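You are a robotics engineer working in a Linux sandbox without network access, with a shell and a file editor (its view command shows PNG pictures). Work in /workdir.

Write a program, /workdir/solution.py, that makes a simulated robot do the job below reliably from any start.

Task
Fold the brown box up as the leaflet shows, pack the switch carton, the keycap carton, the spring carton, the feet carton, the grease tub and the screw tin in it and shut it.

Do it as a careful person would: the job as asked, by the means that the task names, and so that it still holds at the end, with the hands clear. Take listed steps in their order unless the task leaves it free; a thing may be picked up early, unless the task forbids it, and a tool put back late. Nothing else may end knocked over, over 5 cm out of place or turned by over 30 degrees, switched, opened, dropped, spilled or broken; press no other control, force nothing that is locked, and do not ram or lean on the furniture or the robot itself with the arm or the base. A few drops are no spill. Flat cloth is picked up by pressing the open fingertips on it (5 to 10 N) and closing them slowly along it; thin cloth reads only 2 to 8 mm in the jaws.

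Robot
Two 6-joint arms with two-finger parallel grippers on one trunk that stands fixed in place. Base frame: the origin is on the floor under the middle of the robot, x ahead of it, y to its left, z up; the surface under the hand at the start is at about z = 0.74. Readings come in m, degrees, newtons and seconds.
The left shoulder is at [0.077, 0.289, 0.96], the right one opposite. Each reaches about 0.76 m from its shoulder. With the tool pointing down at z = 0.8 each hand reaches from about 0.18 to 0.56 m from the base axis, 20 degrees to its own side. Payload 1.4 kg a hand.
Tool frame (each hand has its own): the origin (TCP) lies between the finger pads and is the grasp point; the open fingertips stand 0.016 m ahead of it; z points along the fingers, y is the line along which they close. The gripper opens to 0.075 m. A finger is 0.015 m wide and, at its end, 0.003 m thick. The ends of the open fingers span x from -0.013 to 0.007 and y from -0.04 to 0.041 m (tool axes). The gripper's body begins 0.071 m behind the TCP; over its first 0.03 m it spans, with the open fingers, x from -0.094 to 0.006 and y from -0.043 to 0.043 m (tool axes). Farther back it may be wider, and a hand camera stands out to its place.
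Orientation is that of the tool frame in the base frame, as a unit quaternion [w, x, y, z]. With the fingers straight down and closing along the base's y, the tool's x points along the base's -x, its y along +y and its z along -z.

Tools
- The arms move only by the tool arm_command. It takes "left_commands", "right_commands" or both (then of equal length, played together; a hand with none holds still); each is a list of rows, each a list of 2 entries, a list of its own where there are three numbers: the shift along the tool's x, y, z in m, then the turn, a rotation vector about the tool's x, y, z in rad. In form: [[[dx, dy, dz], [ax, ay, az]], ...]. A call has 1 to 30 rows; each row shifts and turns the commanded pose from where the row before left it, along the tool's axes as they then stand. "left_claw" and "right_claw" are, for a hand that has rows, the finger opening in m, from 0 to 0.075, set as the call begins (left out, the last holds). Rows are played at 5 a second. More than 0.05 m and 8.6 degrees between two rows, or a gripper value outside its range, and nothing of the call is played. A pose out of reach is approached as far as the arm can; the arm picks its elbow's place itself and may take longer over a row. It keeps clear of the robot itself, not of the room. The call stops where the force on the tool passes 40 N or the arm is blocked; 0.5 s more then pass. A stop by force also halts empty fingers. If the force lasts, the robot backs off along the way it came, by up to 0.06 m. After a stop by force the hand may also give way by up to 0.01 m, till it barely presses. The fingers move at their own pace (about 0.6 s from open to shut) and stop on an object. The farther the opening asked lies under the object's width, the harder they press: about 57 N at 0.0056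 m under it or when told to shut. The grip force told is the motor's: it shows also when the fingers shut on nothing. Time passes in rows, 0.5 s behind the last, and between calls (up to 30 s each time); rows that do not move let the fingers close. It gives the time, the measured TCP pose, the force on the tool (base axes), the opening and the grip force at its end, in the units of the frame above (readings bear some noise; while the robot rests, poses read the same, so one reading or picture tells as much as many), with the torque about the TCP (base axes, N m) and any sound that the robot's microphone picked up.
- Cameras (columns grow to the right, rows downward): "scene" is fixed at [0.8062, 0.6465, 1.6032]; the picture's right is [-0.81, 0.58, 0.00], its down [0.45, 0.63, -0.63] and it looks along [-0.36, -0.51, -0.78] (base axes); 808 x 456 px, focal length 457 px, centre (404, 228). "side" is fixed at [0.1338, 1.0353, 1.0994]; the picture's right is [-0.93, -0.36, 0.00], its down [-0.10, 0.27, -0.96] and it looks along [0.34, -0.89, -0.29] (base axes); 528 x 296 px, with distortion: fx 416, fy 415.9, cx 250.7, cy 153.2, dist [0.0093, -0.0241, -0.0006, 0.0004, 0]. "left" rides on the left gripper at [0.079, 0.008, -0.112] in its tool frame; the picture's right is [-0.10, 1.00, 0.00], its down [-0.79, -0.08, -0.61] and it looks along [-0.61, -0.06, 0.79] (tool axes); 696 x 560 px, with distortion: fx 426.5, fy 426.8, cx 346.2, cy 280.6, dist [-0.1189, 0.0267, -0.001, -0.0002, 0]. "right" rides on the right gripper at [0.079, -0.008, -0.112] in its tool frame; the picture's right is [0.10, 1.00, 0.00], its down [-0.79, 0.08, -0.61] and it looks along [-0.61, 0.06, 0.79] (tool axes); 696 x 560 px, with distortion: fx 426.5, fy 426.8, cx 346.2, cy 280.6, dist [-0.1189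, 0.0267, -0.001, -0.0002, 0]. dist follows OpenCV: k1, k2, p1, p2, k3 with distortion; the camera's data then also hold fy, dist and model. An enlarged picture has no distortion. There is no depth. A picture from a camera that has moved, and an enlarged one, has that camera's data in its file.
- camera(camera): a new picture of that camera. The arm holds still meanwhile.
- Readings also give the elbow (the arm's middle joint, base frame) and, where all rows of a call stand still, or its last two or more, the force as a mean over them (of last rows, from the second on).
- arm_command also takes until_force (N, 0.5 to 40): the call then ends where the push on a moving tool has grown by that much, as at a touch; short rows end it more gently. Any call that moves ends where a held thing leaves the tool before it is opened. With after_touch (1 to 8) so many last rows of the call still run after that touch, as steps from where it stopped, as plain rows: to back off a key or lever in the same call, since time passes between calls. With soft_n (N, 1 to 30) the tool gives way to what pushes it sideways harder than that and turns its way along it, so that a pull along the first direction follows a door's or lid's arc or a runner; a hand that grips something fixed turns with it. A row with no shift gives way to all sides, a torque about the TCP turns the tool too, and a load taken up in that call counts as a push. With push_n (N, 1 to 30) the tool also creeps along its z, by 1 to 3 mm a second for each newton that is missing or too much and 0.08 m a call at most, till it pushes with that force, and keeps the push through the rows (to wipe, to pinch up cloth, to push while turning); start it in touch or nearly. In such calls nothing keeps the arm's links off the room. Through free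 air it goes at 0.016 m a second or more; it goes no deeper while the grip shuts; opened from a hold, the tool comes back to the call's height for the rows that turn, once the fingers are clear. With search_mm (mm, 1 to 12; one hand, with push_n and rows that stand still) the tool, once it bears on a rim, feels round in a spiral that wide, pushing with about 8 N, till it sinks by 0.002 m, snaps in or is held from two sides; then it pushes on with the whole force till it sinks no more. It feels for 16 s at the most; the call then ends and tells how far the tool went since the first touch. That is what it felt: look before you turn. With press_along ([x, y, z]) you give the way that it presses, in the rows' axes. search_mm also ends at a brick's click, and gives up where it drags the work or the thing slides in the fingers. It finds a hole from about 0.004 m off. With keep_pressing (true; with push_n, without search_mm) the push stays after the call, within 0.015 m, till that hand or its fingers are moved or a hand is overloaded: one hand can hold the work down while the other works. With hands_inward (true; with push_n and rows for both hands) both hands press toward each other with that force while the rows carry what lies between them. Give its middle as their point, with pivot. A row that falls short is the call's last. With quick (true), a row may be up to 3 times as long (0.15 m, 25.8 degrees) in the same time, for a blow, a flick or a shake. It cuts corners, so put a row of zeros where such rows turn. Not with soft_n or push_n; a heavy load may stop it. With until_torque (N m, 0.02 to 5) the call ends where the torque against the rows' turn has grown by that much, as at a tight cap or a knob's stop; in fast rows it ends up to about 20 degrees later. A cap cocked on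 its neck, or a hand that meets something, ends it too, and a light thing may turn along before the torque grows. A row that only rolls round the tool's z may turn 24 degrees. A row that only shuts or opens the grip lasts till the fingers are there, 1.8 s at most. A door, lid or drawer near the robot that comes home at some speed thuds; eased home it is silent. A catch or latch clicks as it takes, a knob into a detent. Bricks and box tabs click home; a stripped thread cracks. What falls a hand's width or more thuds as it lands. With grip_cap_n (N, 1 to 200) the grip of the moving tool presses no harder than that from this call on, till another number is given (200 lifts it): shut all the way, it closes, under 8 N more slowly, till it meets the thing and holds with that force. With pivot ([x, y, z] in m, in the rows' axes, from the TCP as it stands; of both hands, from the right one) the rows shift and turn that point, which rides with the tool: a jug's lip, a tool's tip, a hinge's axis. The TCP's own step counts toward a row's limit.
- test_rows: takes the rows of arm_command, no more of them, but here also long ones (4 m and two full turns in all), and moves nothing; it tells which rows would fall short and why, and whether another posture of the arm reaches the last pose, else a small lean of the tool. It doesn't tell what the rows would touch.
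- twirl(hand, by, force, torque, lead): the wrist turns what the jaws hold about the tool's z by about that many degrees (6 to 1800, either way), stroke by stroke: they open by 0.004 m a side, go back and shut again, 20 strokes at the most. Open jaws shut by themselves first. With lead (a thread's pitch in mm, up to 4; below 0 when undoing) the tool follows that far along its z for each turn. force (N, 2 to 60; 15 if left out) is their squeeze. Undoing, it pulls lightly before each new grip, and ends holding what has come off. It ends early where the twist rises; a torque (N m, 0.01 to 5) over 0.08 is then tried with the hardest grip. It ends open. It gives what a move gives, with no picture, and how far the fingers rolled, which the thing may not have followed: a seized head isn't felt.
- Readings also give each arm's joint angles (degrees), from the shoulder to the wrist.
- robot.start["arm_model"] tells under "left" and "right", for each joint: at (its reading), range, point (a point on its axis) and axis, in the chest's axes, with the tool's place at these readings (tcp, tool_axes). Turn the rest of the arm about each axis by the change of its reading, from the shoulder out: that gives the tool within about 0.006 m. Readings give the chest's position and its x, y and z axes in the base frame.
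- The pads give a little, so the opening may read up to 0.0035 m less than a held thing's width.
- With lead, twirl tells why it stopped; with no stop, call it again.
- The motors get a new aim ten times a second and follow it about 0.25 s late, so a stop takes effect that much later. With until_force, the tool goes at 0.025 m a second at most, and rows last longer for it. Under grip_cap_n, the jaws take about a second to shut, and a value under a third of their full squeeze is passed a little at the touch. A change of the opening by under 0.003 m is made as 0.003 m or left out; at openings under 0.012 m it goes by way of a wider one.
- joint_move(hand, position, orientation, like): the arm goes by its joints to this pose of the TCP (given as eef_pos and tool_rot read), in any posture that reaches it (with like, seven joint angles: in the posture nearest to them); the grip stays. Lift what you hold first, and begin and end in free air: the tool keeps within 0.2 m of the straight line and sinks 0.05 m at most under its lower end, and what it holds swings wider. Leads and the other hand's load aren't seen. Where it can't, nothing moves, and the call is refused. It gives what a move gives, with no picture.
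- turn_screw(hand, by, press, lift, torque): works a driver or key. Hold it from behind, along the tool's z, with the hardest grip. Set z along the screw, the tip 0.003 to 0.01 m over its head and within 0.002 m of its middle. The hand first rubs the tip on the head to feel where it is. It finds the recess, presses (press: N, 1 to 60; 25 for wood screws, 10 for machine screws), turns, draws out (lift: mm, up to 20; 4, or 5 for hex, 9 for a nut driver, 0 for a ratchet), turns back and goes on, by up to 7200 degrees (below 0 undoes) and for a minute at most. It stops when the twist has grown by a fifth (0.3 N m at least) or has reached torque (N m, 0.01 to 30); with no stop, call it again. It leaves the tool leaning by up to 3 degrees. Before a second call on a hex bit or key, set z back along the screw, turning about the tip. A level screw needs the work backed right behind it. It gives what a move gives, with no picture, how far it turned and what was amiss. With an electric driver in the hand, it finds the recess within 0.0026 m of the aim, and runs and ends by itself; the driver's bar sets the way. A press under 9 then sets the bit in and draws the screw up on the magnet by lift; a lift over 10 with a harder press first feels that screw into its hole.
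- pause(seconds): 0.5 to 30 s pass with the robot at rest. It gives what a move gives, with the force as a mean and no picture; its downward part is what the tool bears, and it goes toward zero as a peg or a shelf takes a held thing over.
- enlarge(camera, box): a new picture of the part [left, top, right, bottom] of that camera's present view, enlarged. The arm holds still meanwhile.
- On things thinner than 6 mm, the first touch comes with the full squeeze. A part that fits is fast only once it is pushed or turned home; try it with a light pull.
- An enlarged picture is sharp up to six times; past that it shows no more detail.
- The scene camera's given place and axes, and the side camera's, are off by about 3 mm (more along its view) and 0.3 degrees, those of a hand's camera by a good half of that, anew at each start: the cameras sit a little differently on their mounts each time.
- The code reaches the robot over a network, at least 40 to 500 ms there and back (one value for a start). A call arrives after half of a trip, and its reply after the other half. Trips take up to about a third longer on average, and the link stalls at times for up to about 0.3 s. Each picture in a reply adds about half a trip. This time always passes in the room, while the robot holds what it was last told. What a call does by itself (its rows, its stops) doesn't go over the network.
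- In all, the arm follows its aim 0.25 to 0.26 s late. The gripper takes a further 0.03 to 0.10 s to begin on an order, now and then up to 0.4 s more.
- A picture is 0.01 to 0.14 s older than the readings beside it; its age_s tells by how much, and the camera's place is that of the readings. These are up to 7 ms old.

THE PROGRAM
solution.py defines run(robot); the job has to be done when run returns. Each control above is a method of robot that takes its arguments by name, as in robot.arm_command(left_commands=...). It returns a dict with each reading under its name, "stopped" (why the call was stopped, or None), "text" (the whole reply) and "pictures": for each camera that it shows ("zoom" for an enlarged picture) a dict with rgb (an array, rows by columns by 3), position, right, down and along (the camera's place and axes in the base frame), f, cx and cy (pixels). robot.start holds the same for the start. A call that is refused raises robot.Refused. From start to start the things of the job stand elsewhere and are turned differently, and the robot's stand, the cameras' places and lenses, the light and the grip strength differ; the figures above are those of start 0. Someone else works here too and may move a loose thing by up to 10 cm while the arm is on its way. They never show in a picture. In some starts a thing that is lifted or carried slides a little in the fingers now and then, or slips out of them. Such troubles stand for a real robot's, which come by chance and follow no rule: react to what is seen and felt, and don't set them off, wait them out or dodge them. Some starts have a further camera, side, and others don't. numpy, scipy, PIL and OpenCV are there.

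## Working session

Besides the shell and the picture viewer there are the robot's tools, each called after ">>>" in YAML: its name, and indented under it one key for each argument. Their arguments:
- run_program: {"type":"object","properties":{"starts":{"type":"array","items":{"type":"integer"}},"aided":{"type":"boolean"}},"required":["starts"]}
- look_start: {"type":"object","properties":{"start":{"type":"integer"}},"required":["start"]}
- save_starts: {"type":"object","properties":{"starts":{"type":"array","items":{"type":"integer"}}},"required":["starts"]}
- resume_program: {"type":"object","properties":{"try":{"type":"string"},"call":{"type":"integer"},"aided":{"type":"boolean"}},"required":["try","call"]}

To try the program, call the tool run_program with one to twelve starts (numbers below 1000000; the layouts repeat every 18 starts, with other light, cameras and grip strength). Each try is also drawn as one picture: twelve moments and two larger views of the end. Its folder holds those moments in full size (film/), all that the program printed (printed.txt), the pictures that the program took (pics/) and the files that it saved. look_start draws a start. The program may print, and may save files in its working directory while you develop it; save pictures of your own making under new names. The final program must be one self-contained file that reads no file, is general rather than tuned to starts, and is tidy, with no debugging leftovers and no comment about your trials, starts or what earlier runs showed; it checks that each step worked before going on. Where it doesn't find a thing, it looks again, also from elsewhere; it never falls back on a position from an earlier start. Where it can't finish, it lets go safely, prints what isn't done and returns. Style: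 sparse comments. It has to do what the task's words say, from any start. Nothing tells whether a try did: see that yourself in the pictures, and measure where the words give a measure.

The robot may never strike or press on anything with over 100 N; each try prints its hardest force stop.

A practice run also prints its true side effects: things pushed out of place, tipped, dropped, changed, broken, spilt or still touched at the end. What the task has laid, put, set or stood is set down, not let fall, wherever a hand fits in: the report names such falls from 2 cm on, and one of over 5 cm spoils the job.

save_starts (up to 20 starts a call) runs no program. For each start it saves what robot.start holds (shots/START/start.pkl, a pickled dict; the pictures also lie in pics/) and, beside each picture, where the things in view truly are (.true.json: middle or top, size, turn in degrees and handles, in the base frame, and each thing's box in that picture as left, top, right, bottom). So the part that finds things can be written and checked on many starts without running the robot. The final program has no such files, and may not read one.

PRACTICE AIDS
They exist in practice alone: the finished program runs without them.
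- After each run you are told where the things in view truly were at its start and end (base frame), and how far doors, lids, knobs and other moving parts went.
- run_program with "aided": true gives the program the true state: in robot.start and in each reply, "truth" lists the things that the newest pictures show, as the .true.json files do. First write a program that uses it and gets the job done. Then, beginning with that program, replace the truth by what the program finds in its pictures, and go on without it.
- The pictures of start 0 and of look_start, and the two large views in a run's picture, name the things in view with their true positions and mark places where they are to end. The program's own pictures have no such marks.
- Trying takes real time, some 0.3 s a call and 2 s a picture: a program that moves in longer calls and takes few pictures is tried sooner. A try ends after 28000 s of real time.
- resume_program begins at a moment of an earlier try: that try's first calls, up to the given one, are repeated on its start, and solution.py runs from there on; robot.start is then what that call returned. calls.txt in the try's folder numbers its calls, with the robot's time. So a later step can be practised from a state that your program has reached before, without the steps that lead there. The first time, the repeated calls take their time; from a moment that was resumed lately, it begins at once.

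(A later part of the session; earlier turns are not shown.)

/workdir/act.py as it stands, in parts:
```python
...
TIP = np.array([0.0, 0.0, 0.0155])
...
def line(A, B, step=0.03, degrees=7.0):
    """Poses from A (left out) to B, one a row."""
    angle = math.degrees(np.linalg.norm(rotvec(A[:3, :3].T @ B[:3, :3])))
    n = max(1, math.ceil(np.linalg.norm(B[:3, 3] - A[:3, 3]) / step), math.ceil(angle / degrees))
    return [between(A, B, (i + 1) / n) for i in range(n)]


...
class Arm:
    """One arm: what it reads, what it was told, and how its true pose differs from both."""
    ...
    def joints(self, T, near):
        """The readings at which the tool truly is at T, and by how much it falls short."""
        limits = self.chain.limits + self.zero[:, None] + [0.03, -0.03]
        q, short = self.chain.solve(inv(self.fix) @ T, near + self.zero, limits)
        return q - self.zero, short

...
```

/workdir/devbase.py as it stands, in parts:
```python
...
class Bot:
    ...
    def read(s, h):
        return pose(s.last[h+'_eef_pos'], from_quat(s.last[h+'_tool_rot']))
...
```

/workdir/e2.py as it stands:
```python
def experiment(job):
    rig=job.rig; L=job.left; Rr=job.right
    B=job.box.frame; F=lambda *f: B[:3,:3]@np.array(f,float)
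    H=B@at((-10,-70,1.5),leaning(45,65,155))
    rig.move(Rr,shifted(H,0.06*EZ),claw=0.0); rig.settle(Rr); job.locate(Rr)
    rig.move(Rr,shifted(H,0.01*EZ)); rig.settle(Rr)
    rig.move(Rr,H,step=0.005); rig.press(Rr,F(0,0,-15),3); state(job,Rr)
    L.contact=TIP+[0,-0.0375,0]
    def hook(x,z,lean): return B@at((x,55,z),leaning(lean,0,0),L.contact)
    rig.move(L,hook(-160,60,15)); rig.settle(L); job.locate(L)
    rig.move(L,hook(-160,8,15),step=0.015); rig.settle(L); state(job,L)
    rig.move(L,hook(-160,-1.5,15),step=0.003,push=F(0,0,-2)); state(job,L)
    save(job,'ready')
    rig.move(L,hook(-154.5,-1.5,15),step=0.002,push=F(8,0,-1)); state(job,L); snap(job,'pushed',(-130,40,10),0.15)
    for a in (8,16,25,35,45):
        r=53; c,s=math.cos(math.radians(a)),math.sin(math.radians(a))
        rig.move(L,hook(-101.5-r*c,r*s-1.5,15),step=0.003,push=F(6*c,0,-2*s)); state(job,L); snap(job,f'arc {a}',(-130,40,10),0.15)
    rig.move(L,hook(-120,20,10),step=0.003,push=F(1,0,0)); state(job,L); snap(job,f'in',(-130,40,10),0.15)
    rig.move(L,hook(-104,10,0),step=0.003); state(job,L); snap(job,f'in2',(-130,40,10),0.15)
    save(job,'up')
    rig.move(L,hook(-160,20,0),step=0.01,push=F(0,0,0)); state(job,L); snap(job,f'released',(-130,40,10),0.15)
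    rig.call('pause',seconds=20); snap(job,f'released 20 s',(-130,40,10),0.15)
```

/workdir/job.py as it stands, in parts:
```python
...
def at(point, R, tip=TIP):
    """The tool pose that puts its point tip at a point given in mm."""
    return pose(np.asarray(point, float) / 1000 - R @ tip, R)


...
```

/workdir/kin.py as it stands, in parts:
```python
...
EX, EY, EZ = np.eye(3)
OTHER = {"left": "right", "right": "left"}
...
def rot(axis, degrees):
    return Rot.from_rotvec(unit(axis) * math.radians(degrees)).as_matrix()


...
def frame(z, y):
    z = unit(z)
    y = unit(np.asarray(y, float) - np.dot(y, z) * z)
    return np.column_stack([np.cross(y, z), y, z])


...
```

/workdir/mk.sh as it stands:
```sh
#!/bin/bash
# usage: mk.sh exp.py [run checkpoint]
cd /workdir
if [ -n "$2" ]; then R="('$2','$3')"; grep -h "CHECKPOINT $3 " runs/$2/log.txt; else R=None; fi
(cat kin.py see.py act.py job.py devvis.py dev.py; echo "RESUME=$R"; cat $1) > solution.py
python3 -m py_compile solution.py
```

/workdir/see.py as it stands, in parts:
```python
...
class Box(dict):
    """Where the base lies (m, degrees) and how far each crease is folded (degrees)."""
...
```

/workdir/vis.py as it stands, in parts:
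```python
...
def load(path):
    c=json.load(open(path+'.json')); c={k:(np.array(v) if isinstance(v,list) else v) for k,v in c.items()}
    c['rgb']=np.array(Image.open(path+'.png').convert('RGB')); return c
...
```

```bash
cd /workdir && cat see.py devvis.py
```

```text
# ---------------------------------------------------------------- the box

TABLE = 0.74
CARD = 0.003


def _blank():
    """Panels as name: (parent, hinge point, hinge axis, outline); flat, in mm.

    x runs from the near side to the far side, y from the front wall to the lid."""
    def mirrored(half):
        return half + [(-x, y) for x, y in reversed(half)]

    panels = {
        "base": (None, (0, 0), (1, 0), mirrored([(101.5, -81.5), (101.5, 81.5)])),
        "front": ("base", (0, -81.5), (-1, 0), mirrored([(102.5, -134.5), (102.5, -81.5)])),
        "rim": ("front", (0, -134.5), (-1, 0), mirrored([(98.7, -141.5), (98.7, -134.5)])),
        "inner": ("rim", (0, -141.5), (-1, 0), mirrored([(96, -192.7), (98.7, -141.5)])),
        "back": ("base", (0, 81.5), (1, 0), mirrored([(101.5, 81.5), (101.5, 134.5)])),
        "lid": ("back", (0, 134.5), (1, 0), mirrored([(97, 134.5), (97, 285)])),
        "tuck": ("lid", (0, 285), (1, 0), mirrored([(92, 285), (81, 331)])),
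    }
    for name, s in (("near", -1), ("far", 1)):
        def side(points):
            return [(s * x, y) for x, y in points][::s]

        ear = [(104.5, 78), (153, 78), (153, 119), (143, 138), (104.5, 138)]
        panels[name] = ("base", (s * 101.5, 0), (0, -s), side([(101.5, -78), (154.5, -78), (154.5, 78), (101.5, 78)]))
        panels[name + " front ear"] = (name, (0, -78), (-1, 0), side([(x, -y) for x, y in reversed(ear)]))
        panels[name + " back ear"] = (name, (0, 78), (1, 0), side(ear))
        panels[name + " wing"] = ("lid", (s * 97, 0), (0, -s), side(
            [(97, 141), (107, 143), (115, 149), (129, 167), (142.3, 191.5), (142.3, 263), (97, 281)]))
    return {name: (parent, np.r_[point, 0] / 1000, np.r_[axis, 0.0], np.c_[outline, np.zeros(len(outline))] / 1000)
            for name, (parent, point, axis, outline) in panels.items()}


PANELS = _blank()
NAMES = list(PANELS)
SLOTS = [np.array([(s * 0.0375, -0.0736, 0), (s * 0.074, -0.0736, 0), (s * 0.074, -0.078, 0), (s * 0.0375, -0.078, 0)])[::s]
         for s in (1, -1)]
PLACE = ("x", "y", "yaw", "z", "roll", "pitch")


class Box(dict):
    """Where the base lies (m, degrees) and how far each crease is folded (degrees)."""

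    def __init__(self, *args, **values):
        super().__init__({key: 0.0 for key in PLACE + tuple(NAMES[1:])})
        self.update(*args, **values)

    def but(self, *args, **values):
        other = Box(self)
        other.update(*args, **values)
        return other

    @property
    def frame(self):
        R = Rot.from_euler("ZYX", [self["yaw"], self["pitch"], self["roll"]], degrees=True).as_matrix()
        return pose([self["x"], self["y"], TABLE + CARD / 2 + self["z"]], R)

    def panels(self):
        out = {"base": self.frame}
        for name in NAMES[1:]:
            parent, point, axis, _ = PANELS[name]
            out[name] = out[parent] @ turn_about(point, axis, math.radians(self[name]))
        return out


def _free_edges(step=0.006):
    """Samples of the cut edges: panel index, point, direction (the card lies to its left)."""
    index, points, directions = [], [], []
    loops = [(i, PANELS[name][3]) for i, name in enumerate(NAMES)] + [(0, slot) for slot in SLOTS]
    for k, (i, loop) in enumerate(loops):
        for a, b in zip(loop, np.roll(loop, -1, 0)):
            length = np.linalg.norm(b - a)
            d = (b - a) / length
            n = int(length / step)
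            for p in a + np.outer((np.arange(n) + 0.5) / max(n, 1), b - a):
                beyond = p + 0.0005 * np.cross(d, EZ)
                if k < len(NAMES) and any(_within(PANELS[m][3], beyond[None])[0] for m in NAMES):
                    continue
                index.append(i), points.append(p), directions.append(d)
    return np.array(index), np.array(points), np.array(directions)


def _within(outline, points, margin=0.0):
    edge = np.roll(outline, -1, 0) - outline
    normal = np.c_[-edge[:, 1], edge[:, 0]] / np.linalg.norm(edge, axis=1)[:, None]
    return (points[:, :2] @ normal.T - (outline[:, :2] * normal).sum(1) > margin).all(1)


EDGE_PANEL, EDGE_POINT, EDGE_ALONG = _free_edges()


# ---------------------------------------------------------------- pictures

class View:
    """A picture with its camera; T is the camera's frame (right, down, along)."""

    def __init__(self, picture, T=None):
        self.rgb = picture["rgb"]
        axes = np.column_stack([picture[k] for k in ("right", "down", "along")])
        self.told = pose(picture["position"], Rot.from_matrix(axes).as_matrix())
        self.T = self.told if T is None else T
        self.f = np.array([picture["f"], picture.get("fy", picture["f"])])
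        self.centre = np.array([picture["cx"], picture["cy"]]) - 0.5
        self.dist = picture.get("dist")
        self.size = np.array(self.rgb.shape[1::-1])
        self.light = cv2.GaussianBlur(np.log(self.rgb.astype(np.float32) + 12), (0, 0), 0.7)
        self.hidden = np.zeros(self.rgb.shape[:2], np.uint8)

    def pixels(self, points, T=None):
        T = self.T if T is None else T
        d = (np.asarray(points, float) - T[:3, 3]) @ T[:3, :3]
        z = np.maximum(d[..., 2], 1e-3)
        x, y = d[..., 0] / z, d[..., 1] / z
        if self.dist is not None:
            k1, k2, p1, p2, k3 = self.dist
            r2 = np.minimum(x * x + y * y, 2.0)
            s = 1 + r2 * (k1 + r2 * (k2 + r2 * k3))
            x, y = x * s + 2 * p1 * x * y + p2 * (r2 + 2 * x * x), y * s + p1 * (r2 + 2 * y * y) + 2 * p2 * x * y
        return np.stack([x, y], -1) * self.f + self.centre

    def sample(self, image, uv):
        uv = np.asarray(uv, np.float32)
        grid = uv.reshape(len(uv), -1, 2)
        out = cv2.remap(image, grid, None, cv2.INTER_LINEAR, borderMode=cv2.BORDER_REPLICATE)
        return out.reshape(uv.shape[:-1] + image.shape[2:])

    def shows(self, uv, margin=3):
        inside = ((uv > margin) & (uv < self.size - 1 - margin)).all(-1)
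        ij = np.clip(np.nan_to_num(uv), 0, self.size - 1).astype(int)
        return inside & (self.hidden[ij[..., 1], ij[..., 0]] == 0)

    def hide(self, solids):
        for corners in solids:
            depth = (corners - self.T[:3, 3]) @ self.T[:3, 2]
            if depth.min() > 0.015:
                uv = np.clip(self.pixels(corners), -3000, 3000).astype(np.int32)
                cv2.fillConvexPoly(self.hidden, cv2.convexHull(uv), 1)


def block(x, y, z):
    return np.array([(a, b, c) for a in x for b in y for c in z], float)


def hand_solids(opening, grow=0.0):
    """Convex parts of a hand, in its tool frame."""
    g, half = grow, opening / 2
    parts = [block((-0.094 - g, 0.008 + g), (-0.048 - g, 0.048 + g), (-0.1, -0.064 + g)),
             block((-0.076 - g, -0.012 + g), (-0.032 - g, 0.032 + g), (-0.21, -0.1))]
    for s in (-1, 1):
        tip, waist, root = (block((x - g, 0.007 + g), (s * (half - g), s * (half + thick + g)), (z,)) for x, thick, z in (
            (-0.009, 0.003, 0.016 + g), (-0.032, 0.008, -0.012), (-0.072, 0.026, -0.052)))
        heel = block((-0.094 - g, 0.007 + g), (s * (half - g), s * (half + 0.03 + g)), (-0.05, -0.075))
        parts += [np.r_[tip, waist], np.r_[waist, root], heel]
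    return parts


# ---------------------------------------------------------------- fitting the box to pictures

def edge_points(box):
    """The cut edges' middle line, direction and face normal in the room."""
    frames = np.array([T for T in map(box.panels().get, NAMES)])[EDGE_PANEL]
    R = frames[:, :3, :3]
    return (np.einsum("nij,nj->ni", R, EDGE_POINT) + frames[:, :3, 3],
            np.einsum("nij,nj->ni", R, EDGE_ALONG), R[:, :, 2])


def unblocked(box, eye, points, own):
    """Whether no other panel stands between the eye and each point."""
    clear = np.ones(len(points), bool)
    frames = box.panels()
    for i, name in enumerate(NAMES):
        T = inv(frames[name])
        e, p = apply(T, eye), apply(T, points)
        with np.errstate(divide="ignore", invalid="ignore"):
            t = (e[2] - np.sign(e[2]) * CARD / 2) / (e[2] - p[:, 2])
        behind = (t > 0) & (t < 1) & (np.abs(p[:, 2] - np.sign(e[2]) * CARD / 2) > 0.0008) & (own != i)
        clear &= ~(behind & _within(PANELS[name][3], e + np.nan_to_num(t)[:, None] * (p - e), -0.0015))
    return clear


def seen_edges(view, box, T, panels=None):
    """The edges of the faces turned to the camera: index, side of the card, pixel, normal out of the face."""
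    points, along, normal = edge_points(box)
    ray = T[:3, 3] - points
    facing = (ray * normal).sum(1) / np.linalg.norm(ray, axis=1)
    side = np.sign(facing)
    points = points + normal * side[:, None] * CARD / 2
    uv = view.pixels(points, T)
    tangent = view.pixels(points + 0.001 * along, T) - uv
    length = np.linalg.norm(tangent, axis=1)
    out = np.c_[-tangent[:, 1], tangent[:, 0]] * (side / np.maximum(length, 1e-6))[:, None]
    depth = -ray @ T[:3, 2]
    ok = (np.abs(facing) > 0.12) & (depth > 0.03) & (length * depth > 0.00025 * view.f[0]) & view.shows(uv)
    if panels is not None:
        ok &= np.isin(EDGE_PANEL, [NAMES.index(name) for name in panels])
    ok[ok] = unblocked(box, T[:3, 3], points[ok], EDGE_PANEL[ok])
    return np.flatnonzero(ok), side[ok], uv[ok], out[ok]


def profiles(view, uv, out, reach):
    """Step in log brightness across each edge, at offsets -reach..reach pixels along its normal."""
    steps = np.arange(-reach - 1, reach + 1.01, 0.5)
    tangent = np.c_[-out[:, 1], out[:, 0]]
    grid = uv[:, None, None] + steps[None, :, None, None] * out[:, None, None] \
        + np.array([-2.0, 0, 2.0])[None, None, :, None] * tangent[:, None, None]
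    light = view.sample(view.light, grid).mean(2)
    return steps[2:-2], light[:, :-4] - light[:, 4:]


def nudge(T, d, about):
    """T moved by d[:3] and turned by the rotation vector d[3:] round a point."""
    R = Rot.from_rotvec(d[3:]).as_matrix()
    return pose(about + d[:3] - R @ about, R) @ T


def adjust(views, model, count, reaches, panels=None):
    """Fits count unknowns of spread 1 so that the box's edges meet those in the pictures.

    model(x) gives the box and each view's camera frame. Returns x and, per view and
    panel, how many edge samples were found and how many were in sight."""
    x = np.zeros(count)
    for reach in reaches:
        box, cameras = model(x)
        matches = []
        for view, T in zip(views, cameras):
            index, side, uv, out = seen_edges(view, box, T, panels)
            shift, weight = find_steps(view, uv, out, reach, lambda step: np.maximum(step, -0.6 * step))
            matches.append((index, side, uv + shift[:, None] * out, out, weight))

        def misses(x):
            box, cameras = model(x)
            points, _, normal = edge_points(box)
            return np.concatenate([
                ((view.pixels(points[index] + normal[index] * side[:, None] * CARD / 2, T) - uv) * out).sum(1)
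                for view, T, (index, side, uv, out, _) in zip(views, cameras, matches)])

        x = robust_step(misses, x, np.concatenate([m[4] for m in matches]), reach)
    miss = np.split(np.abs(misses(x)), np.cumsum([len(m[0]) for m in matches])[:-1])
    report = np.array([[np.bincount(EDGE_PANEL[m[0]], w, len(NAMES)) for w in ((d < 1.3) * m[4], None)]
                       for m, d in zip(matches, miss)])
    for view, T in zip(views, model(x)[1]):
        view.T = T
    return x, report


def find_steps(view, uv, out, reach, strength_of):
    """How far along out the best brightness step lies from each pixel, and how clear it is."""
    if len(uv) == 0:
        return np.zeros(0), np.zeros(0)
    offsets, step = profiles(view, uv, out, reach)
    strength = strength_of(step.mean(2))
    best = (np.minimum(strength, 0.25 + 0.2 * strength) * np.exp(-0.5 * (offsets / reach) ** 2)).argmax(1)
    best = np.clip(best, 1, len(offsets) - 2)
    a, b, c = (strength[np.arange(len(best)), best + k] for k in (-1, 0, 1))
    shift = offsets[best] + 0.5 * np.clip((a - c) / np.minimum(2 * (a - 2 * b + c), -1e-6), -1, 1)
    return shift, np.clip((b - 0.02) / 0.08, 0, 1) * (b >= 0.97 * np.maximum(a, c))


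def robust_step(misses, x, weights, reach):
    miss = misses(x)
    J = np.column_stack([(misses(x + 1e-3 * e) - miss) / 1e-3 for e in np.eye(len(x))])
    dx = np.zeros(len(x))
    for width in np.geomspace(reach, max(0.25 * reach, 0.6), 6):
        w = weights / (1 + ((miss + J @ dx) / width) ** 2) ** 2 / (1 + width) ** 2
        dx = -np.linalg.solve(J.T @ (w[:, None] * J) + np.eye(len(x)), J.T @ (w * miss) + x)
    return x + dx


def fit(views, box, free, loose, reaches=(8, 5, 3, 2, 2), panels=None):
    """Fits the box's values named in free (name: spread) and the cameras.

    loose gives for each view None or (spread in m, spread in degrees, the point it turns about)."""
    keys = list(free)
    movers = [i for i, spread in enumerate(loose) if spread is not None]
    scale = np.r_[[free[k] for k in keys],
                  [v for i in movers for v in [loose[i][0]] * 3 + [math.radians(loose[i][1])] * 3]]
    starts = [view.T for view in views]

    def model(x):
        v = x * scale
        cameras = list(starts)
        for n, i in enumerate(movers):
            cameras[i] = nudge(starts[i], v[len(keys) + 6 * n:][:6], loose[i][2])
        return box.but({k: box[k] + d for k, d in zip(keys, v)}), cameras

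    x, report = adjust(views, model, len(scale), reaches, panels)
    return model(x)[0], report


def share(report, names=NAMES):
    """The share of these panels' edges in sight that were found."""
    found, sought = report.reshape(-1, 2, len(NAMES))[:, :, [NAMES.index(n) for n in names]].sum((0, 2))
    return found / max(sought, 1)


def edge_maps(view, blur):
    """For 12 directions, how sharply the picture darkens that way."""
    grey = view.light.mean(2)
    gx, gy = (cv2.Sobel(grey, cv2.CV_32F, *d) / 4 for d in ((1, 0), (0, 1)))
    size = np.hypot(gx, gy) + 1e-6
    strong = np.clip((size - 0.03) / 0.12, 0, 1) * (view.hidden == 0)
    maps = []
    for a in np.radians(np.arange(0, 360, 30)):
        m = strong * np.clip(-(gx * math.cos(a) + gy * math.sin(a)) / size, 0, 1) ** 6
        k = 2 * int(blur) + 1
        maps.append(cv2.GaussianBlur(cv2.dilate(m.astype(np.float32), np.ones((k, k))), (0, 0), 0.5 + blur / 2))
    return np.array(maps)


def map_score(view, maps, uv, out):
    """Sum of the edge maps at pixels uv (..., n, 2) whose outward normals are out."""
    way = np.round(np.arctan2(out[..., 1], out[..., 0]) / math.radians(30)).astype(int) % 12
    ij = np.round(uv).astype(int)
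    inside = ((ij >= 0) & (ij < view.size)).all(-1)
    ij = np.clip(ij, 0, view.size - 1)
    return (maps[way, ij[..., 1], ij[..., 0]] * inside).sum(-1)


def seek_camera(view, box, pixels=60, degrees=6):
    """Turns the camera to where the box's edges best meet the picture's."""
    index, side, uv, out = seen_edges(view, box, view.T)
    if len(index) < 10:
        return
    points = edge_points(box)[0][index]
    maps = edge_maps(view, 3)
    step = 4 / view.f[0]
    pans = np.arange(-(pixels // 4), pixels // 4 + 1) * step
    best = (-1, None)
    for roll in np.radians(np.arange(-degrees, degrees + 0.1, 1.5)):
        def turned(a, b):
            return view.T @ pose([0, 0, 0], Rot.from_rotvec([a, b, roll]).as_matrix())
        base = view.pixels(points, turned(0, 0))
        da, db = ((view.pixels(points, turned(*d)) - base) / 0.02 for d in ((0.02, 0), (0, 0.02)))
        score = map_score(view, maps, base + pans[:, None, None, None] * da + pans[None, :, None, None] * db, out)
        i, j = np.unravel_index(score.argmax(), score.shape)
        if score[i, j] > best[0]:
            best = (score[i, j], turned(pans[i], pans[j]))
    view.T = best[1]


def seek_box(view, box, span=0.16, degrees=45):
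    """The place near the given one at which the box's edges best meet the picture's."""
    for step, turn, blur in ((0.007, 2.0, 2), (0.002, 0.6, 0)):
        maps = edge_maps(view, blur)
        shifts = np.arange(-span, span + 1e-6, step)
        shifts = np.array([(a, b, 0) for a in shifts for b in shifts])
        best = (-1, None)
        for yaw in box["yaw"] + np.arange(-degrees, degrees + 0.01, turn):
            turned = box.but(yaw=yaw)
            points, along, normal = edge_points(turned)
            side = np.sign(((view.T[:3, 3] - points) * normal).sum(1))
            points = points + normal * side[:, None] * CARD / 2
            keep = np.flatnonzero(unblocked(turned, view.T[:3, 3], points, EDGE_PANEL))[::2]
            points, along, side = points[keep], along[keep], side[keep]
            tangent = view.pixels(points + 0.001 * along) - view.pixels(points)
            out = np.c_[-tangent[:, 1], tangent[:, 0]] * side[:, None]
            score = map_score(view, maps, view.pixels(points + shifts[:, None]), out)
            if score.max() > best[0]:
                dx, dy, _ = shifts[score.argmax()]
                best = (score.max(), turned.but(x=box["x"] + dx, y=box["y"] + dy))
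        box, span, degrees = best[1], 1.5 * step, 1.5 * turn
    return box


def finger_outline(opening):
    """Samples of the fingers' outline as a hand camera sees it: point, direction, outward side."""
    points, along, sides = [], [], []
    outer = [(-50, 23), (-42, 19.8), (-32, 15.5), (-22, 11.4), (-14, 7.8), (-8, 6.4), (0, 5), (8, 3.6), (14, 2.5)]
    inner = [(14, -5.1), (8, -10.4), (0, -17.5), (-8, -23), (-16, -28.7), (-24, -33.5), (-32, -38.6)]
    half = opening * 500
    for s in (-1, 1):
        for line in ([(6.5, s * (half + t), z) for z, t in outer], [(x, s * half, z) for z, x in inner],
                     [(4, s * half, 14.3), (-4.1, s * half, 14.3)], [(6.5, s * (half + 2.2), 14.3), (6.5, s * (half + 0.8), 14.3)]):
            line = np.array(line) / 1000
            for a, b in zip(line[:-1], line[1:]):
                for u in (0.25, 0.75):
                    points.append(a + u * (b - a)), along.append(unit(b - a)), sides.append(s)
    return np.array(points), np.array(along), np.array(sides)


def fit_mount(views, mount, opening):
    """The hand camera's true frame in the tool's, from where its pictures show the open fingers."""
    points, along, sides = finger_outline(opening)

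    def camera(x):
        return nudge(mount, np.r_[x[:3] * 0.0018, x[3:] * 0.002], mount[:3, 3])

    x = np.zeros(6)
    for reach in (14, 10, 6, 4, 2, 2):
        uv = views[0].pixels(points, camera(x))
        tangent = views[0].pixels(points + 0.001 * along, camera(x)) - uv
        out = np.c_[-tangent[:, 1], tangent[:, 0]] * (sides / np.linalg.norm(tangent, axis=1))[:, None]
        found = [find_steps(view, uv, out, reach, lambda step: -step - 0.06) for view in views]

        def misses(x):
            moved = ((views[0].pixels(points, camera(x)) - uv) * out).sum(1)
            return np.concatenate([moved - shift for shift, _ in found])

        x = robust_step(misses, x, 4 * np.concatenate([weight for _, weight in found]) / len(views), 2 * reach)
    return camera(x)
from PIL import Image, ImageDraw
def overlay(view,box,scale=1,name=None):
    im=cv2.resize(view.rgb,None,fx=scale,fy=scale,interpolation=cv2.INTER_CUBIC)
    idx,side,uv,out=seen_edges(view,box,view.T)
    for p in (uv+0.5)*scale-0.5: cv2.circle(im,(int(round(p[0]*16)),int(round(p[1]*16))),14,(0,255,255),-1,cv2.LINE_AA,4)
    h=cv2.resize(view.hidden,None,fx=scale,fy=scale,interpolation=cv2.INTER_NEAREST)
    cs,_=cv2.findContours(h,cv2.RETR_LIST,cv2.CHAIN_APPROX_SIMPLE); cv2.drawContours(im,cs,-1,(255,0,0),1)
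    if name: Image.fromarray(im).save(name)
    return im
def tile(ims,out,cols=3,scale=1.0,labels=None):
    w=int(max(i.shape[1] for i in ims)*scale); h=int(max(i.shape[0] for i in ims)*scale)
    M=Image.new('RGB',(w*cols,h*((len(ims)+cols-1)//cols)))
    for j,i in enumerate(ims):
        I=Image.fromarray(i).resize((int(i.shape[1]*scale),int(i.shape[0]*scale)),Image.LANCZOS)
        ImageDraw.Draw(I).text((3,3),str(labels[j] if labels else j),fill='yellow')
        M.paste(I,((j%cols)*w,(j//cols)*h))
    M.save(out)
def true_box(things):
    th={t['name']:t for t in things}
    b=th['brown box']; box=Box(x=b['centre'][0],y=b['centre'][1],yaw=b['yaw'])
    M={'left side':'near','right side':'far','left front ear':'near front ear','left back ear':'near back ear','right front ear':'far front ear','right back ear':'far back ear','front wall':'front','wall top':'rim','inner wall':'inner','back wall':'back','lid':'lid','left lid wing':'near wing','right lid wing':'far wing'}
    got={}
    for n,t in th.items():
        if 'now' in t:
            k=M.get(n[10:],'tuck'); box[k]=t['now']; got[k]=t
    def res(v):
        P=box.but(x=v[0],y=v[1],yaw=v[2]).panels()
        r=[np.array(b['centre'][:2])-v[:2],[(b['yaw']-v[2])*0.001]]
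        for k,t in got.items():
            if k in('near','far','front','back'): 
                r.append(apply(P[k],PANELS[k][1])[:2]-t['pivot'][:2]); r.append((np.array(t['axis'])[:2]-(P[k][:3,:3]@PANELS[k][2])[:2])*0.1)
            elif k in ('rim','inner') and 'front' in got and 'rim' in got: r.append(apply(P[k],PANELS[k][1])[:2]-t['pivot'][:2])
        return np.concatenate(r)
    v=least_squares(res,[box['x'],box['y'],box['yaw']],x_scale=[.001,.001,1]).x
    box.update(x=v[0],y=v[1],yaw=v[2]); box.known=list(got)
    return box
```

```bash
cd /workdir && sed -i 's/F(0,0,-15),3/F(0,0,-8),3/' e2.py && ./mk.sh e2.py 005_start4 surveyed && ls start0/pics runs && cat e3.py
```

```text
CHECKPOINT surveyed call 40
runs:
002_start4
003_start4
004_start13
004_start4
005_start4
006_start4
007_start4
008_start4

start0/pics:
000_left.json
000_left.png
000_right.json
000_right.png
000_scene.json
000_scene.png
000_side.json
000_side.png
def experiment(job):
    rig=job.rig; L=job.left; Rr=job.right
    B=job.box.frame; data=[]
    def raw(arm,q,n=1,tag=''):
        rig.send({arm:[arm.chain.forward(q)]*n},{})
        data.append(dict(arm=arm.name,tag=tag,aim=q.copy(),q=arm.q.copy(),F=arm.force.copy(),M=np.array(rig.reply[arm.name+'_torque']),J=arm.chain.jacobian(arm.q)[1]))
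    for k,T in enumerate((at((-150,20,60),leaning(10,0,0)),at((120,20,60),leaning(15,0,0)))):
        rig.move(L,B@T); q0=L.want.copy()
        for s in list(range(0,9))+list(range(8,-9,-1))+list(range(-8,1)):
            raw(L,q0+np.radians(0.35*s)*np.array([0.5,1,1,1,1,1]),1,f'steps{k}')
        for i in range(3): raw(L,q0,10,f'rest{k}')
        L.restart(q0)
    T=B@at((0,20,8),leaning(0,0,0))
    rig.move(L,shifted(T,0.03*EZ),claw=0.0); rig.move(L,T); q0=L.want.copy()
    J=L.chain.jacobian(q0)[1]; K=np.array([80,80,80,10,10,10.])
    for f in (0,3,6,9,12,15,18,15,12,9,6,3,0):
        raw(L,q0+np.linalg.solve(J,[0,0,-0.007,0,0,0])+J[:3].T@np.array([0,0,-f])/K,3,'press')
    pickle.dump(data,open('id.pkl','wb'))
```

>>> resume_program:
  try: "005_start4"
  call: 40
  aided: true

```text
start 4: the program ran to its end; ended at 124 s after 40 calls; force stops 0; side effects: parcel is still touched; picture: runs/009_start4/film.png
truly, at the start (base frame, m): brown box middle [0.457, 0.197, 0.741], turned -11.0 degrees; switch carton middle [0.389, -0.084, 0.762], turned -93.0 degrees; brown box inside top [0.457, 0.199, 0.743], turned -11.0 degrees; keycap carton middle [0.479, -0.169, 0.763], turned -93.0 degrees; spring carton middle [0.579, -0.095, 0.761], turned -93.0 degrees; feet carton middle [0.384, -0.164, 0.761], turned -93.0 degrees; grease tub middle [0.484, -0.089, 0.762], turned -93.0 degrees; screw tin middle [0.574, -0.175, 0.761], turned -93.0 degrees; brown box left front ear middle [0.311, 0.115, 0.741], turned to -0.0 degrees (shut 90.0, open 0.0); brown box left side middle [0.331, 0.221, 0.741], turned to 0.0 degrees (shut 90.0, open 0.0); brown box front wall middle [0.437, 0.091, 0.741], turned to -0.0 degrees (shut 90.0, open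 0.0); brown box wall top middle [0.431, 0.061, 0.741], turned to -0.0 degrees (shut 90.0, open 0.0); brown box inner wall middle [0.426, 0.032, 0.741], turned to -0.0 degrees (shut 90.0, open 0.0); brown box left back ear middle [0.351, 0.326, 0.741], turned to 0.0 degrees (shut 90.0, open 0.0); brown box back wall middle [0.477, 0.303, 0.741], turned to -0.0 degrees (shut 90.0, open 0.0); brown box right front ear middle [0.563, 0.068, 0.741], turned to -0.0 degrees (shut 90.0, open 0.0)
truly, at the end (base frame, m): brown box middle [0.46, 0.196, 0.741], turned -11.0 degrees; switch carton middle [0.389, -0.084, 0.762], turned -93.0 degrees; brown box inside top [0.46, 0.197, 0.743], turned -11.0 degrees; spring carton middle [0.579, -0.095, 0.761], turned -93.0 degrees; feet carton middle [0.384, -0.164, 0.761], turned -93.0 degrees; grease tub middle [0.484, -0.089, 0.762], turned -93.0 degrees; brown box front wall middle [0.439, 0.089, 0.742], turned to 0.0 degrees (shut 90.0, open 0.0); brown box left back ear middle [0.355, 0.326, 0.742], turned to 0.1 degrees (shut 90.0, open 0.0); brown box left side middle [0.334, 0.22, 0.741], turned to 0.0 degrees (shut 90.0, open 0.0); brown box wall top middle [0.434, 0.06, 0.742], turned to 0.0 degrees (shut 90.0, open 0.0); brown box inner wall middle [0.428, 0.031, 0.742], turned to 0.0 degrees (shut 90.0, open 0.0); brown box left front ear middle [0.314, 0.115, 0.742], turned to 0.0 degrees (shut 90.0, open 0.0); brown box back wall middle [0.481, 0.302, 0.741], turned to 0.0 degrees (shut 90.0, open 0.0); brown box right front ear middle [0.565, 0.066, 0.742], turned to 0.1 degrees (shut 90.0, open 0.0); brown box left lid wing middle [0.386, 0.429, 0.742], turned to 0.0 degrees (shut 90.0, open 0.0); brown box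 right side middle [0.586, 0.171, 0.742], turned to 0.0 degrees (shut 90.0, open 0.0)
truly, parts that move: brown box left front ear turns from 90 (shut) to 0 (open) degrees: -0 at the start, -0 to -0 on the way, 0 at the end; brown box left side turns from 90 (shut) to 0 (open) degrees: 0 at the start, 0 to 0 on the way, 0 at the end; brown box front wall turns from 90 (shut) to 0 (open) degrees: -0 at the start, -0 to 0.1 on the way, 0 at the end; brown box wall top turns from 90 (shut) to 0 (open) degrees: -0 at the start, -0 to -0 on the way, 0 at the end; brown box inner wall turns from 90 (shut) to 0 (open) degrees: -0 at the start, -0 to -0 on the way, 0 at the end; brown box left back ear turns from 90 (shut) to 0 (open) degrees: 0 at the start, 0 to 0.1 on the way, 0.1 at the end; brown box back wall turns from 90 (shut) to 0 (open) degrees: -0 at the start, -0 to -0 on the way, 0 at the end; brown box right front ear turns from 90 (shut) to 0 (open) degrees: -0 at the start, -0 to 0.1 on the way, 0.1 at the end
```

```bash
cd /workdir && cat runs/009_start4/log.txt | tail -50
```

```text
locate right 0.86 231.0 [0.22 0.06 0.06] [-0.03  0.11  0.03]
     right tip [-11.8 -68.4   2.3] lag [-1.8  1.6  0.8] F [ 0.6 -0.3  9. ] open 0.0 grip 45.6 q [ 49.  52.  93. -12.  85.  -7.]
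locate left 0.81 127.0 [-0.37  1.22  2.49] [-0.06 -0.18  0.17]
     left tip [-162.    54.4    7.4] lag [-2.  -0.6 -0.6] F [ 0.6  1.  -0.8] open 75.0 grip 0.1 q [ 15.  16. 145.   7.  91. -88.]
     left tip [-165.    53.7    0.5] lag [-5.  -1.3  2. ] F [-2.4 -1.3  9.8] open 74.9 grip 0.0 q [ 15.  17. 146.   6.  91. -88.]
CHECKPOINT ready call 60
     left tip [-81.2  50.1  26. ] lag [73.3 -4.9 27.5] F [-2.2  0.6  0.4] open 75.0 grip 0.1 q [ 15.  18. 141.  -5.  91. -90.]
[0] pushed | x 0.4600 y 0.1957 yaw -11.0 z 0.741 tilt 0 
     left tip [-92.5  51.   25.8] lag [61.5 -4.  19.9] F [ 0.3 -0.4 -1.1] open 75.0 grip 0.1 q [ 15.  17. 141.  -2.  91. -90.]
[1] arc 8 | x 0.4600 y 0.1957 yaw -11.0 z 0.741 tilt 0 
     left tip [-98.6  50.9  29.3] lag [53.8 -4.1 16.2] F [ 0.4  0.4 -1.7] open 75.0 grip 0.1 q [ 15.  15. 141.   1.  91. -90.]
[2] arc 16 | x 0.4600 y 0.1957 yaw -11.0 z 0.741 tilt 0 
     left tip [-98.4  50.9  34.7] lag [51.1 -4.1 13.8] F [ 0.   0.3 -0.7] open 75.0 grip 0.0 q [ 15.  15. 140.   3.  91. -90.]
[3] arc 25 | x 0.4600 y 0.1957 yaw -11.0 z 0.741 tilt 0 
     left tip [-99.9  50.7  41.1] lag [45.  -4.3 12.2] F [-0.6 -0.  -0.7] open 75.0 grip 0.1 q [ 15.  14. 138.   7.  90. -90.]
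[4] arc 35 | x 0.4600 y 0.1957 yaw -11.0 z 0.741 tilt 0 
     left tip [-101.2   50.7   44.8] lag [37.8 -4.3  8.8] F [-0.3 -0.9  0. ] open 75.0 grip 0.0 q [ 14.  13. 137.  10.  90. -90.]
[5] arc 45 | x 0.4600 y 0.1957 yaw -11.0 z 0.741 tilt 0 
     left tip [-108.9   52.8   21.5] lag [11.1 -2.2  1.5] F [0.1 0.  0.4] open 75.0 grip 0.0 q [ 14.  23. 128.  19.  90. -90.]
[6] in | x 0.4600 y 0.1957 yaw -11.0 z 0.741 tilt 0 
     left tip [-93.8  54.4   9.6] lag [10.2 -0.6 -0.4] F [-1.1  0.1  0.5] open 75.0 grip 0.1 q [ 13.  35. 112.  34.  90. -90.]
[7] in2 | x 0.4600 y 0.1957 yaw -11.0 z 0.741 tilt 0 
CHECKPOINT up call 76
     left tip [-161.    55.2   18.8] lag [-1.   0.2 -1.2] F [ 1.   0.5 -0.5] open 75.0 grip 0.1 q [ 14.  24. 128.  30.  90. -89.]
[8] released | x 0.4600 y 0.1957 yaw -11.0 z 0.741 tilt 0 
[9] released 20 s | x 0.4600 y 0.1957 yaw -11.0 z 0.741 tilt 0 
```

View /workdir/runs/009_start4/sheet0.png

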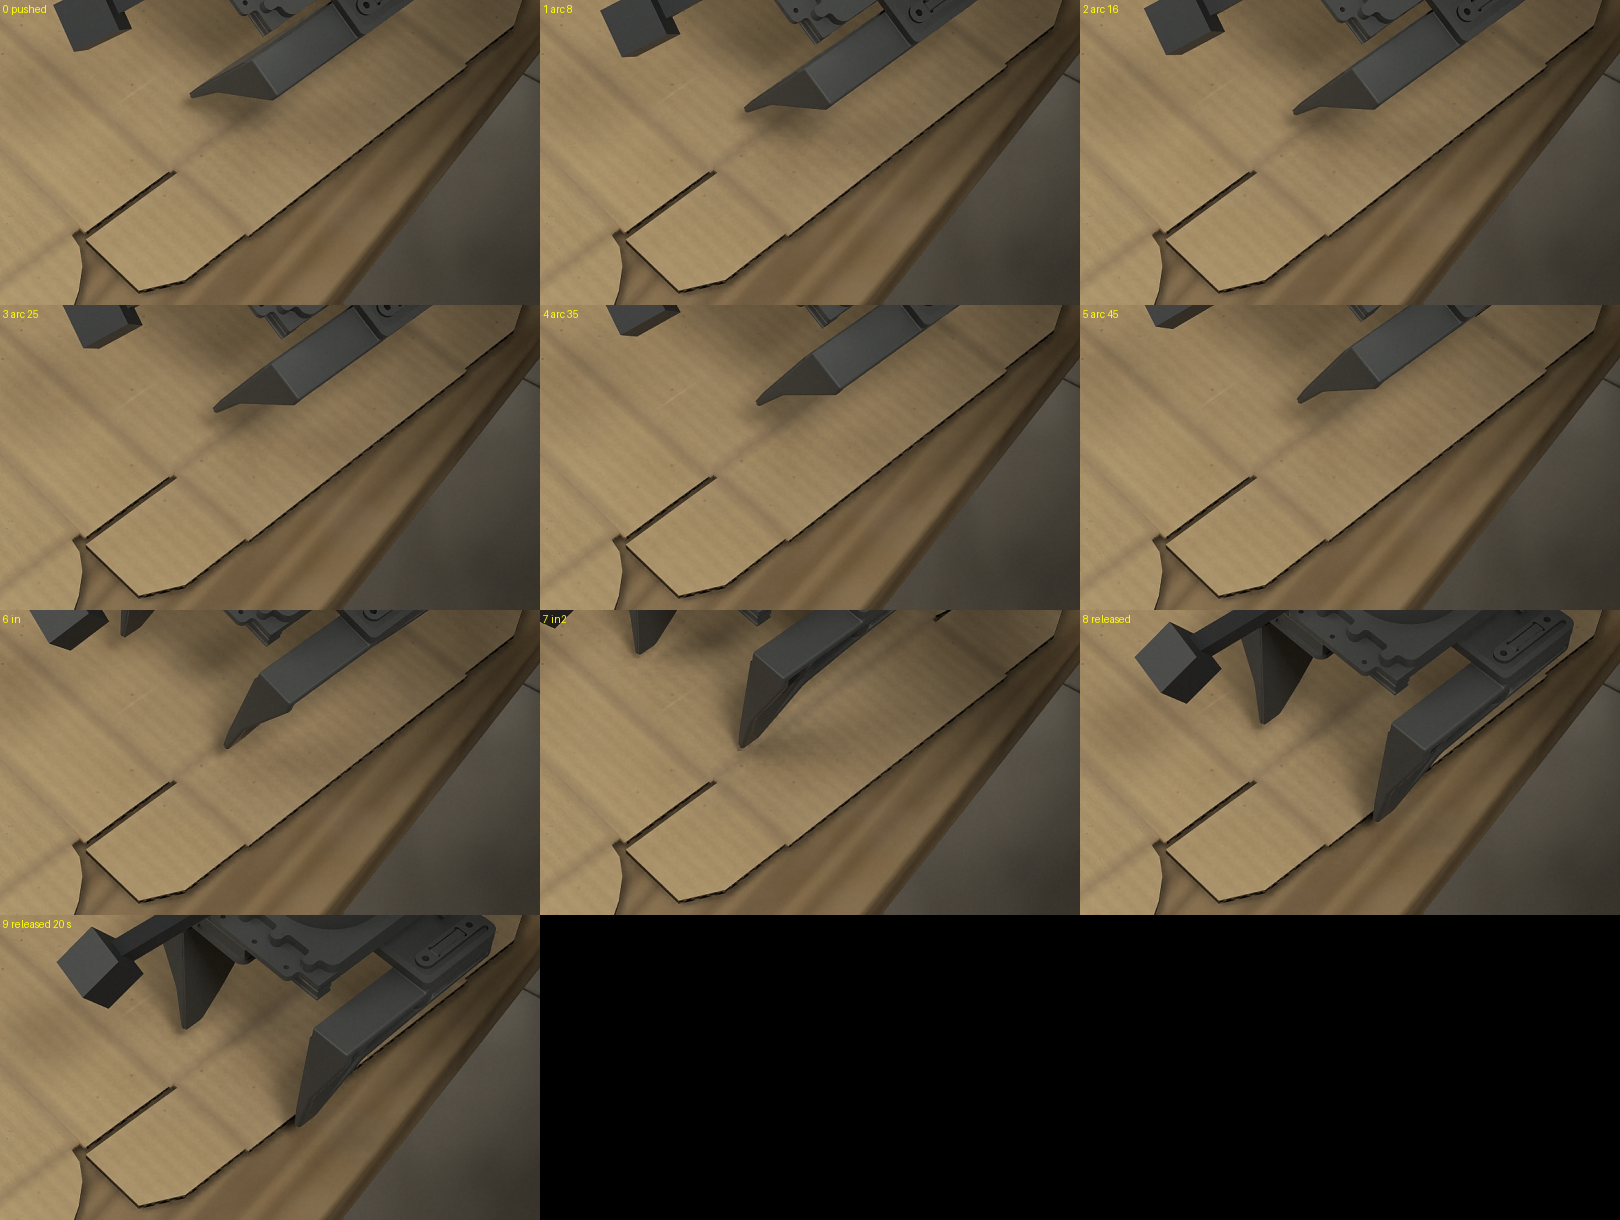

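```bash
cd /workdir && cat e1.py; cat devbase.py; cat > t7.py <<'EOF'
from devbase import *
import pickle
st=pickle.load(open('shots/4/start.pkl','rb'))
arms={n:Arm(n,st) for n in OTHER}
def reach(arm,B,crease,out,lean,flip):
    # returns the range of tilt that's reachable
    v=np.cross(out,EZ)*-1   # rotation about v lifts the outer edge?
    if (rot(v,10)@out)[2]<0: v=-v
    R0=rot(out,lean)@frame(-EZ,flip*np.array(out,float))
    res=[]
    for sgn in (1,-1):
        q=arm.want.copy(); last=None
        for T in line(arm.goal,B@at(crease,R0),0.05,15): q,s=arm.joints(T,q)
        for phi in range(0,95,5):
            T=B@at(crease,rot(v,sgn*phi)@R0,TIP+[0,-flip*0.028,0])
            q,s=arm.joints(T,q)
            if s>0.001: break
            last=phi
        res.append(last)
    return res
for name,box in (('start4',Box(x=0.457,y=0.197,yaw=-11)),('std',Box(x=0.41,y=0.19,yaw=0)),('a',Box(x=0.414,y=0.234,yaw=-27)),('b',Box(x=0.414,y=0.234,yaw=27)),('c',Box(x=0.49,y=0.134,yaw=27))):
    print(name)
    for an in ('left','right'):
        for panel,crease,out in (('near',(-101.5,-50,2),-EX),('near',(-101.5,50,2),-EX),('far',(101.5,0,2),EX)):
            s=''
            for flip in (1,-1):
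                for lean in (-40,-20,0,20,40):
                    r=reach(arms[an],box.frame,crease,out,lean,flip)
                    s+=f' {"--" if r[0] is None else r[0]:>2}/{"--" if r[1] is None else r[1]:<2}'
                s+=' |'
            if s.count('--')<20: print(' ',an,panel,crease[1],s)
EOF
python3 t7.py
```

```text
def experiment(job):
    rig=job.rig; L=job.left
    job.survey(); log(job.box['x'],job.box['y'],job.box['yaw']); snap(job,'surveyed')
    save(job,'surveyed')
    B=job.box.frame
    R=rot(EY,-2.3)@leaning(0,0,0)
    inner=TIP+[0,0.0375,0]
    T0=B@at((-82,0,1.5),R,inner)
    rig.move(L,shifted(T0,0.06*EZ)); rig.settle(L); state(job,L); job.locate(L)
    rig.move(L,shifted(T0,0.01*EZ),step=0.015); state(job,L); rig.settle(L); state(job,L); job.locate(L)
    rig.move(L,shifted(T0,0.01*EZ)); rig.settle(L); state(job,L)
    save(job,'above')
    for dz in (0.005,0.002,0,-0.002,-0.004,-0.007,-0.01):
        rig.move(L,shifted(T0,dz*EZ),step=0.002); state(job,L)
    snap(job,'down',(-130,0,10),0.15,('scene','left'))
    def tool(op,ang,press=0.01):
        return shifted(B@at((-82,0,1.5),rot(EY,ang)@leaning(0,0,0),TIP+[0,op/2,0]),-press*EZ)
    rig.move(L,tool(0.070,-2.3),claw=0.070); state(job,L); snap(job,'70',(-130,0,10),0.15)
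    for op,ang in ((0.067,1),(0.064,6),(0.061,11),(0.058,16)):
        rig.move(L,tool(op,ang),claw=op,degrees=2); state(job,L); snap(job,f'{op}',(-130,0,10),0.15)
    for op,ang in ((0.05,20),(0.04,20),(0.03,15),(0.022,5)):
        rig.move(L,tool(op,ang),claw=op,degrees=2); state(job,L); snap(job,f'{op}',(-130,0,10),0.15)
import pickle
LOG=open('log.txt','w')
def log(*a):
    print(*a,file=LOG,flush=True)
class Bot:
    def __init__(s, robot):
        s.r = robot; s.last = robot.start; s.rec=[]
        s.cmd = {h: s.read(h) for h in OTHER}
    def read(s, h):
        return pose(s.last[h+'_eef_pos'], from_quat(s.last[h+'_tool_rot']))
    def rows(s, h, goal, step=0.03, ang=7):
        T = s.cmd[h]
        rv = rotvec(T[:3,:3].T @ goal[:3,:3]); d = goal[:3,3]-T[:3,3]
        n = max(1, math.ceil(np.linalg.norm(d)/step), math.ceil(np.degrees(np.linalg.norm(rv))/ang))
        out=[]; R=T[:3,:3]
        for i in range(n):
            out.append([(R.T@d/n).tolist(), (rv/n).tolist()]); R=R@Rot.from_rotvec(rv/n).as_matrix()
        s.cmd[h]=goal
        return out
    def note(s,h,what):
        T=s.read(h); goal=s.cmd[h]
        log(what,h,'err mm',(1000*(T[:3,3]-goal[:3,3])).round(1),'deg',np.degrees(rotvec(T[:3,:3]@goal[:3,:3].T)).round(1),s.last['stopped'],s.last[h+'_joint angles'],s.last[h+'_contact_force'], s.last['clock'])
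        s.rec.append(dict(kind=what,hand=h,cmd=goal.copy(),reply={k:v for k,v in s.last.items() if k!='pictures'}))
    def go(s, h, goal, step=0.03, **k):
        rows=s.rows(h,goal,step)
        for i in range(0,len(rows),30):
            s.last = s.r.arm_command(**{h+'_commands':rows[i:i+30]}, **k)
        s.note(h,'go')
    def jump(s,h,goal,**k):
        s.last=s.r.joint_move(hand=h,position=goal[:3,3].tolist(),orientation=to_quat(goal[:3,:3]),**k); s.cmd[h]=goal
        s.note(h,'jump')
    def cam(s,h):
        r=s.r.camera(camera=h); s.rec.append(dict(kind='cam',hand=h,pic=r['pictures'][h],reply={k:v for k,v in s.last.items() if k!='pictures'})); return r
    def zoom(s,cam,P,half):
        c=s.r.start['pictures'][cam]; d=np.asarray(P)-c['position']; z=d@c['along']
        u=np.array([c['f']*(d@c['right'])/z+c['cx'],c['f']*(d@c['down'])/z+c['cy']]); w=half*c['f']/z; H,W=c['rgb'].shape[:2]
        r=s.r.enlarge(camera=cam,box=[int(max(0,u[0]-w)),int(max(0,u[1]-w*H/W)),int(min(W,u[0]+w)),int(min(H,u[1]+w*H/W))])
        s.rec.append(dict(kind='zoom',hand=cam,pic=r['pictures']['zoom'],reply={k:v for k,v in s.last.items() if k!='pictures'})); return r
    def save(s):
        pickle.dump(s.rec,open('rec.pkl','wb'))Traceback (most recent call last):
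  File "/workdir/t7.py", line 4, in <module>
    arms={n:Arm(n,st) for n in OTHER}
                               ^^^^^
NameError: name 'OTHER' is not defined
```

```bash
cd /workdir && cat > lib.py <<'EOF'
import pickle,glob,json,os
exec(''.join(open(f'/workdir/{n}.py').read() for n in ('kin','see','act','job','devvis')))
def log(*a): print(*a)
EOF
sed -i 's/^from devbase import \*/from lib import */' t7.py && python3 t7.py
```

```text
start4
  left near -50  --/-- 35/25 40/45 45/45 50/60 | 30/85 35/70 40/50 40/40 45/45 |
  left near 50  40/55 40/40 40/45 40/60 40/80 | 45/70 40/50 40/45 40/45 --/-- |
  right near -50  70/85 20/90 --/-- --/-- --/-- | --/-- --/-- --/-- --/-- --/-- |
  right near 50  20/90 --/-- --/-- --/-- --/-- | --/-- --/-- --/-- --/-- --/-- |
std
  left near -50  --/-- --/-- --/-- 55/35 65/35 | 25/80 35/85 45/70 50/45 55/30 |
  left near 50  --/-- 45/10 50/25 55/35 60/65 | 45/90 45/75 50/45 50/25 50/30 |
  left far 0  65/10 65/10 75/5  80/0  --/-- | 75/15 70/10 70/10 75/5  --/-- |
  right near -50  60/75 30/85  0/90 --/-- --/-- | --/-- --/-- --/-- --/-- --/-- |
  right near 50  35/90 --/-- --/-- --/-- --/-- | --/-- --/-- --/-- --/-- --/-- |
a
  left near -50  50/30 50/20 50/35 50/75 45/90 | 60/65 55/35 50/20 45/15 --/-- |
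  left near 50  55/25 50/45 45/70 40/85 30/80 | 65/35 55/30 50/0  --/-- --/-- |
  left far 0  --/-- 70/5  65/10 70/15 75/15 | --/-- 80/0  70/5  65/10 65/15 |
  right near -50  90/90 --/-- --/-- --/-- --/-- | --/-- --/-- --/-- --/-- --/-- |
b
  left near -50  --/-- --/-- --/-- --/-- --/-- |  0/50 30/80 45/85 60/75 70/40 |
  left near 50  --/-- --/-- --/-- 70/5  80/15 | 35/75 45/85 55/85 60/50 70/10 |
  left far 0  60/25 70/20 80/10 --/-- --/-- | 65/35 65/25 70/15 --/-- --/-- |
  right near -50  20/65 10/75 --/-- --/-- --/-- | 30/70 20/70 --/-- --/-- --/-- |
  right near 50  15/80  0/0  --/-- --/-- --/-- | --/-- --/-- --/-- --/-- --/-- |
c
  left near -50  --/-- --/-- --/-- --/-- --/-- | --/-- --/-- 25/85 50/80 70/65 |
  left near 50  --/-- --/-- --/-- --/-- --/-- | --/-- 25/80 40/85 55/70 70/45 |
  left far 0  75/15 80/0  --/-- --/-- --/-- | --/-- --/-- --/-- --/-- --/-- |
  right near -50  20/65 15/65 10/75 --/-- --/-- | 20/75 15/65 15/65  5/75 --/-- |
  right near 50  15/70 10/75  0/0  --/-- --/-- | 25/75 15/70 10/75 --/-- --/-- |
```

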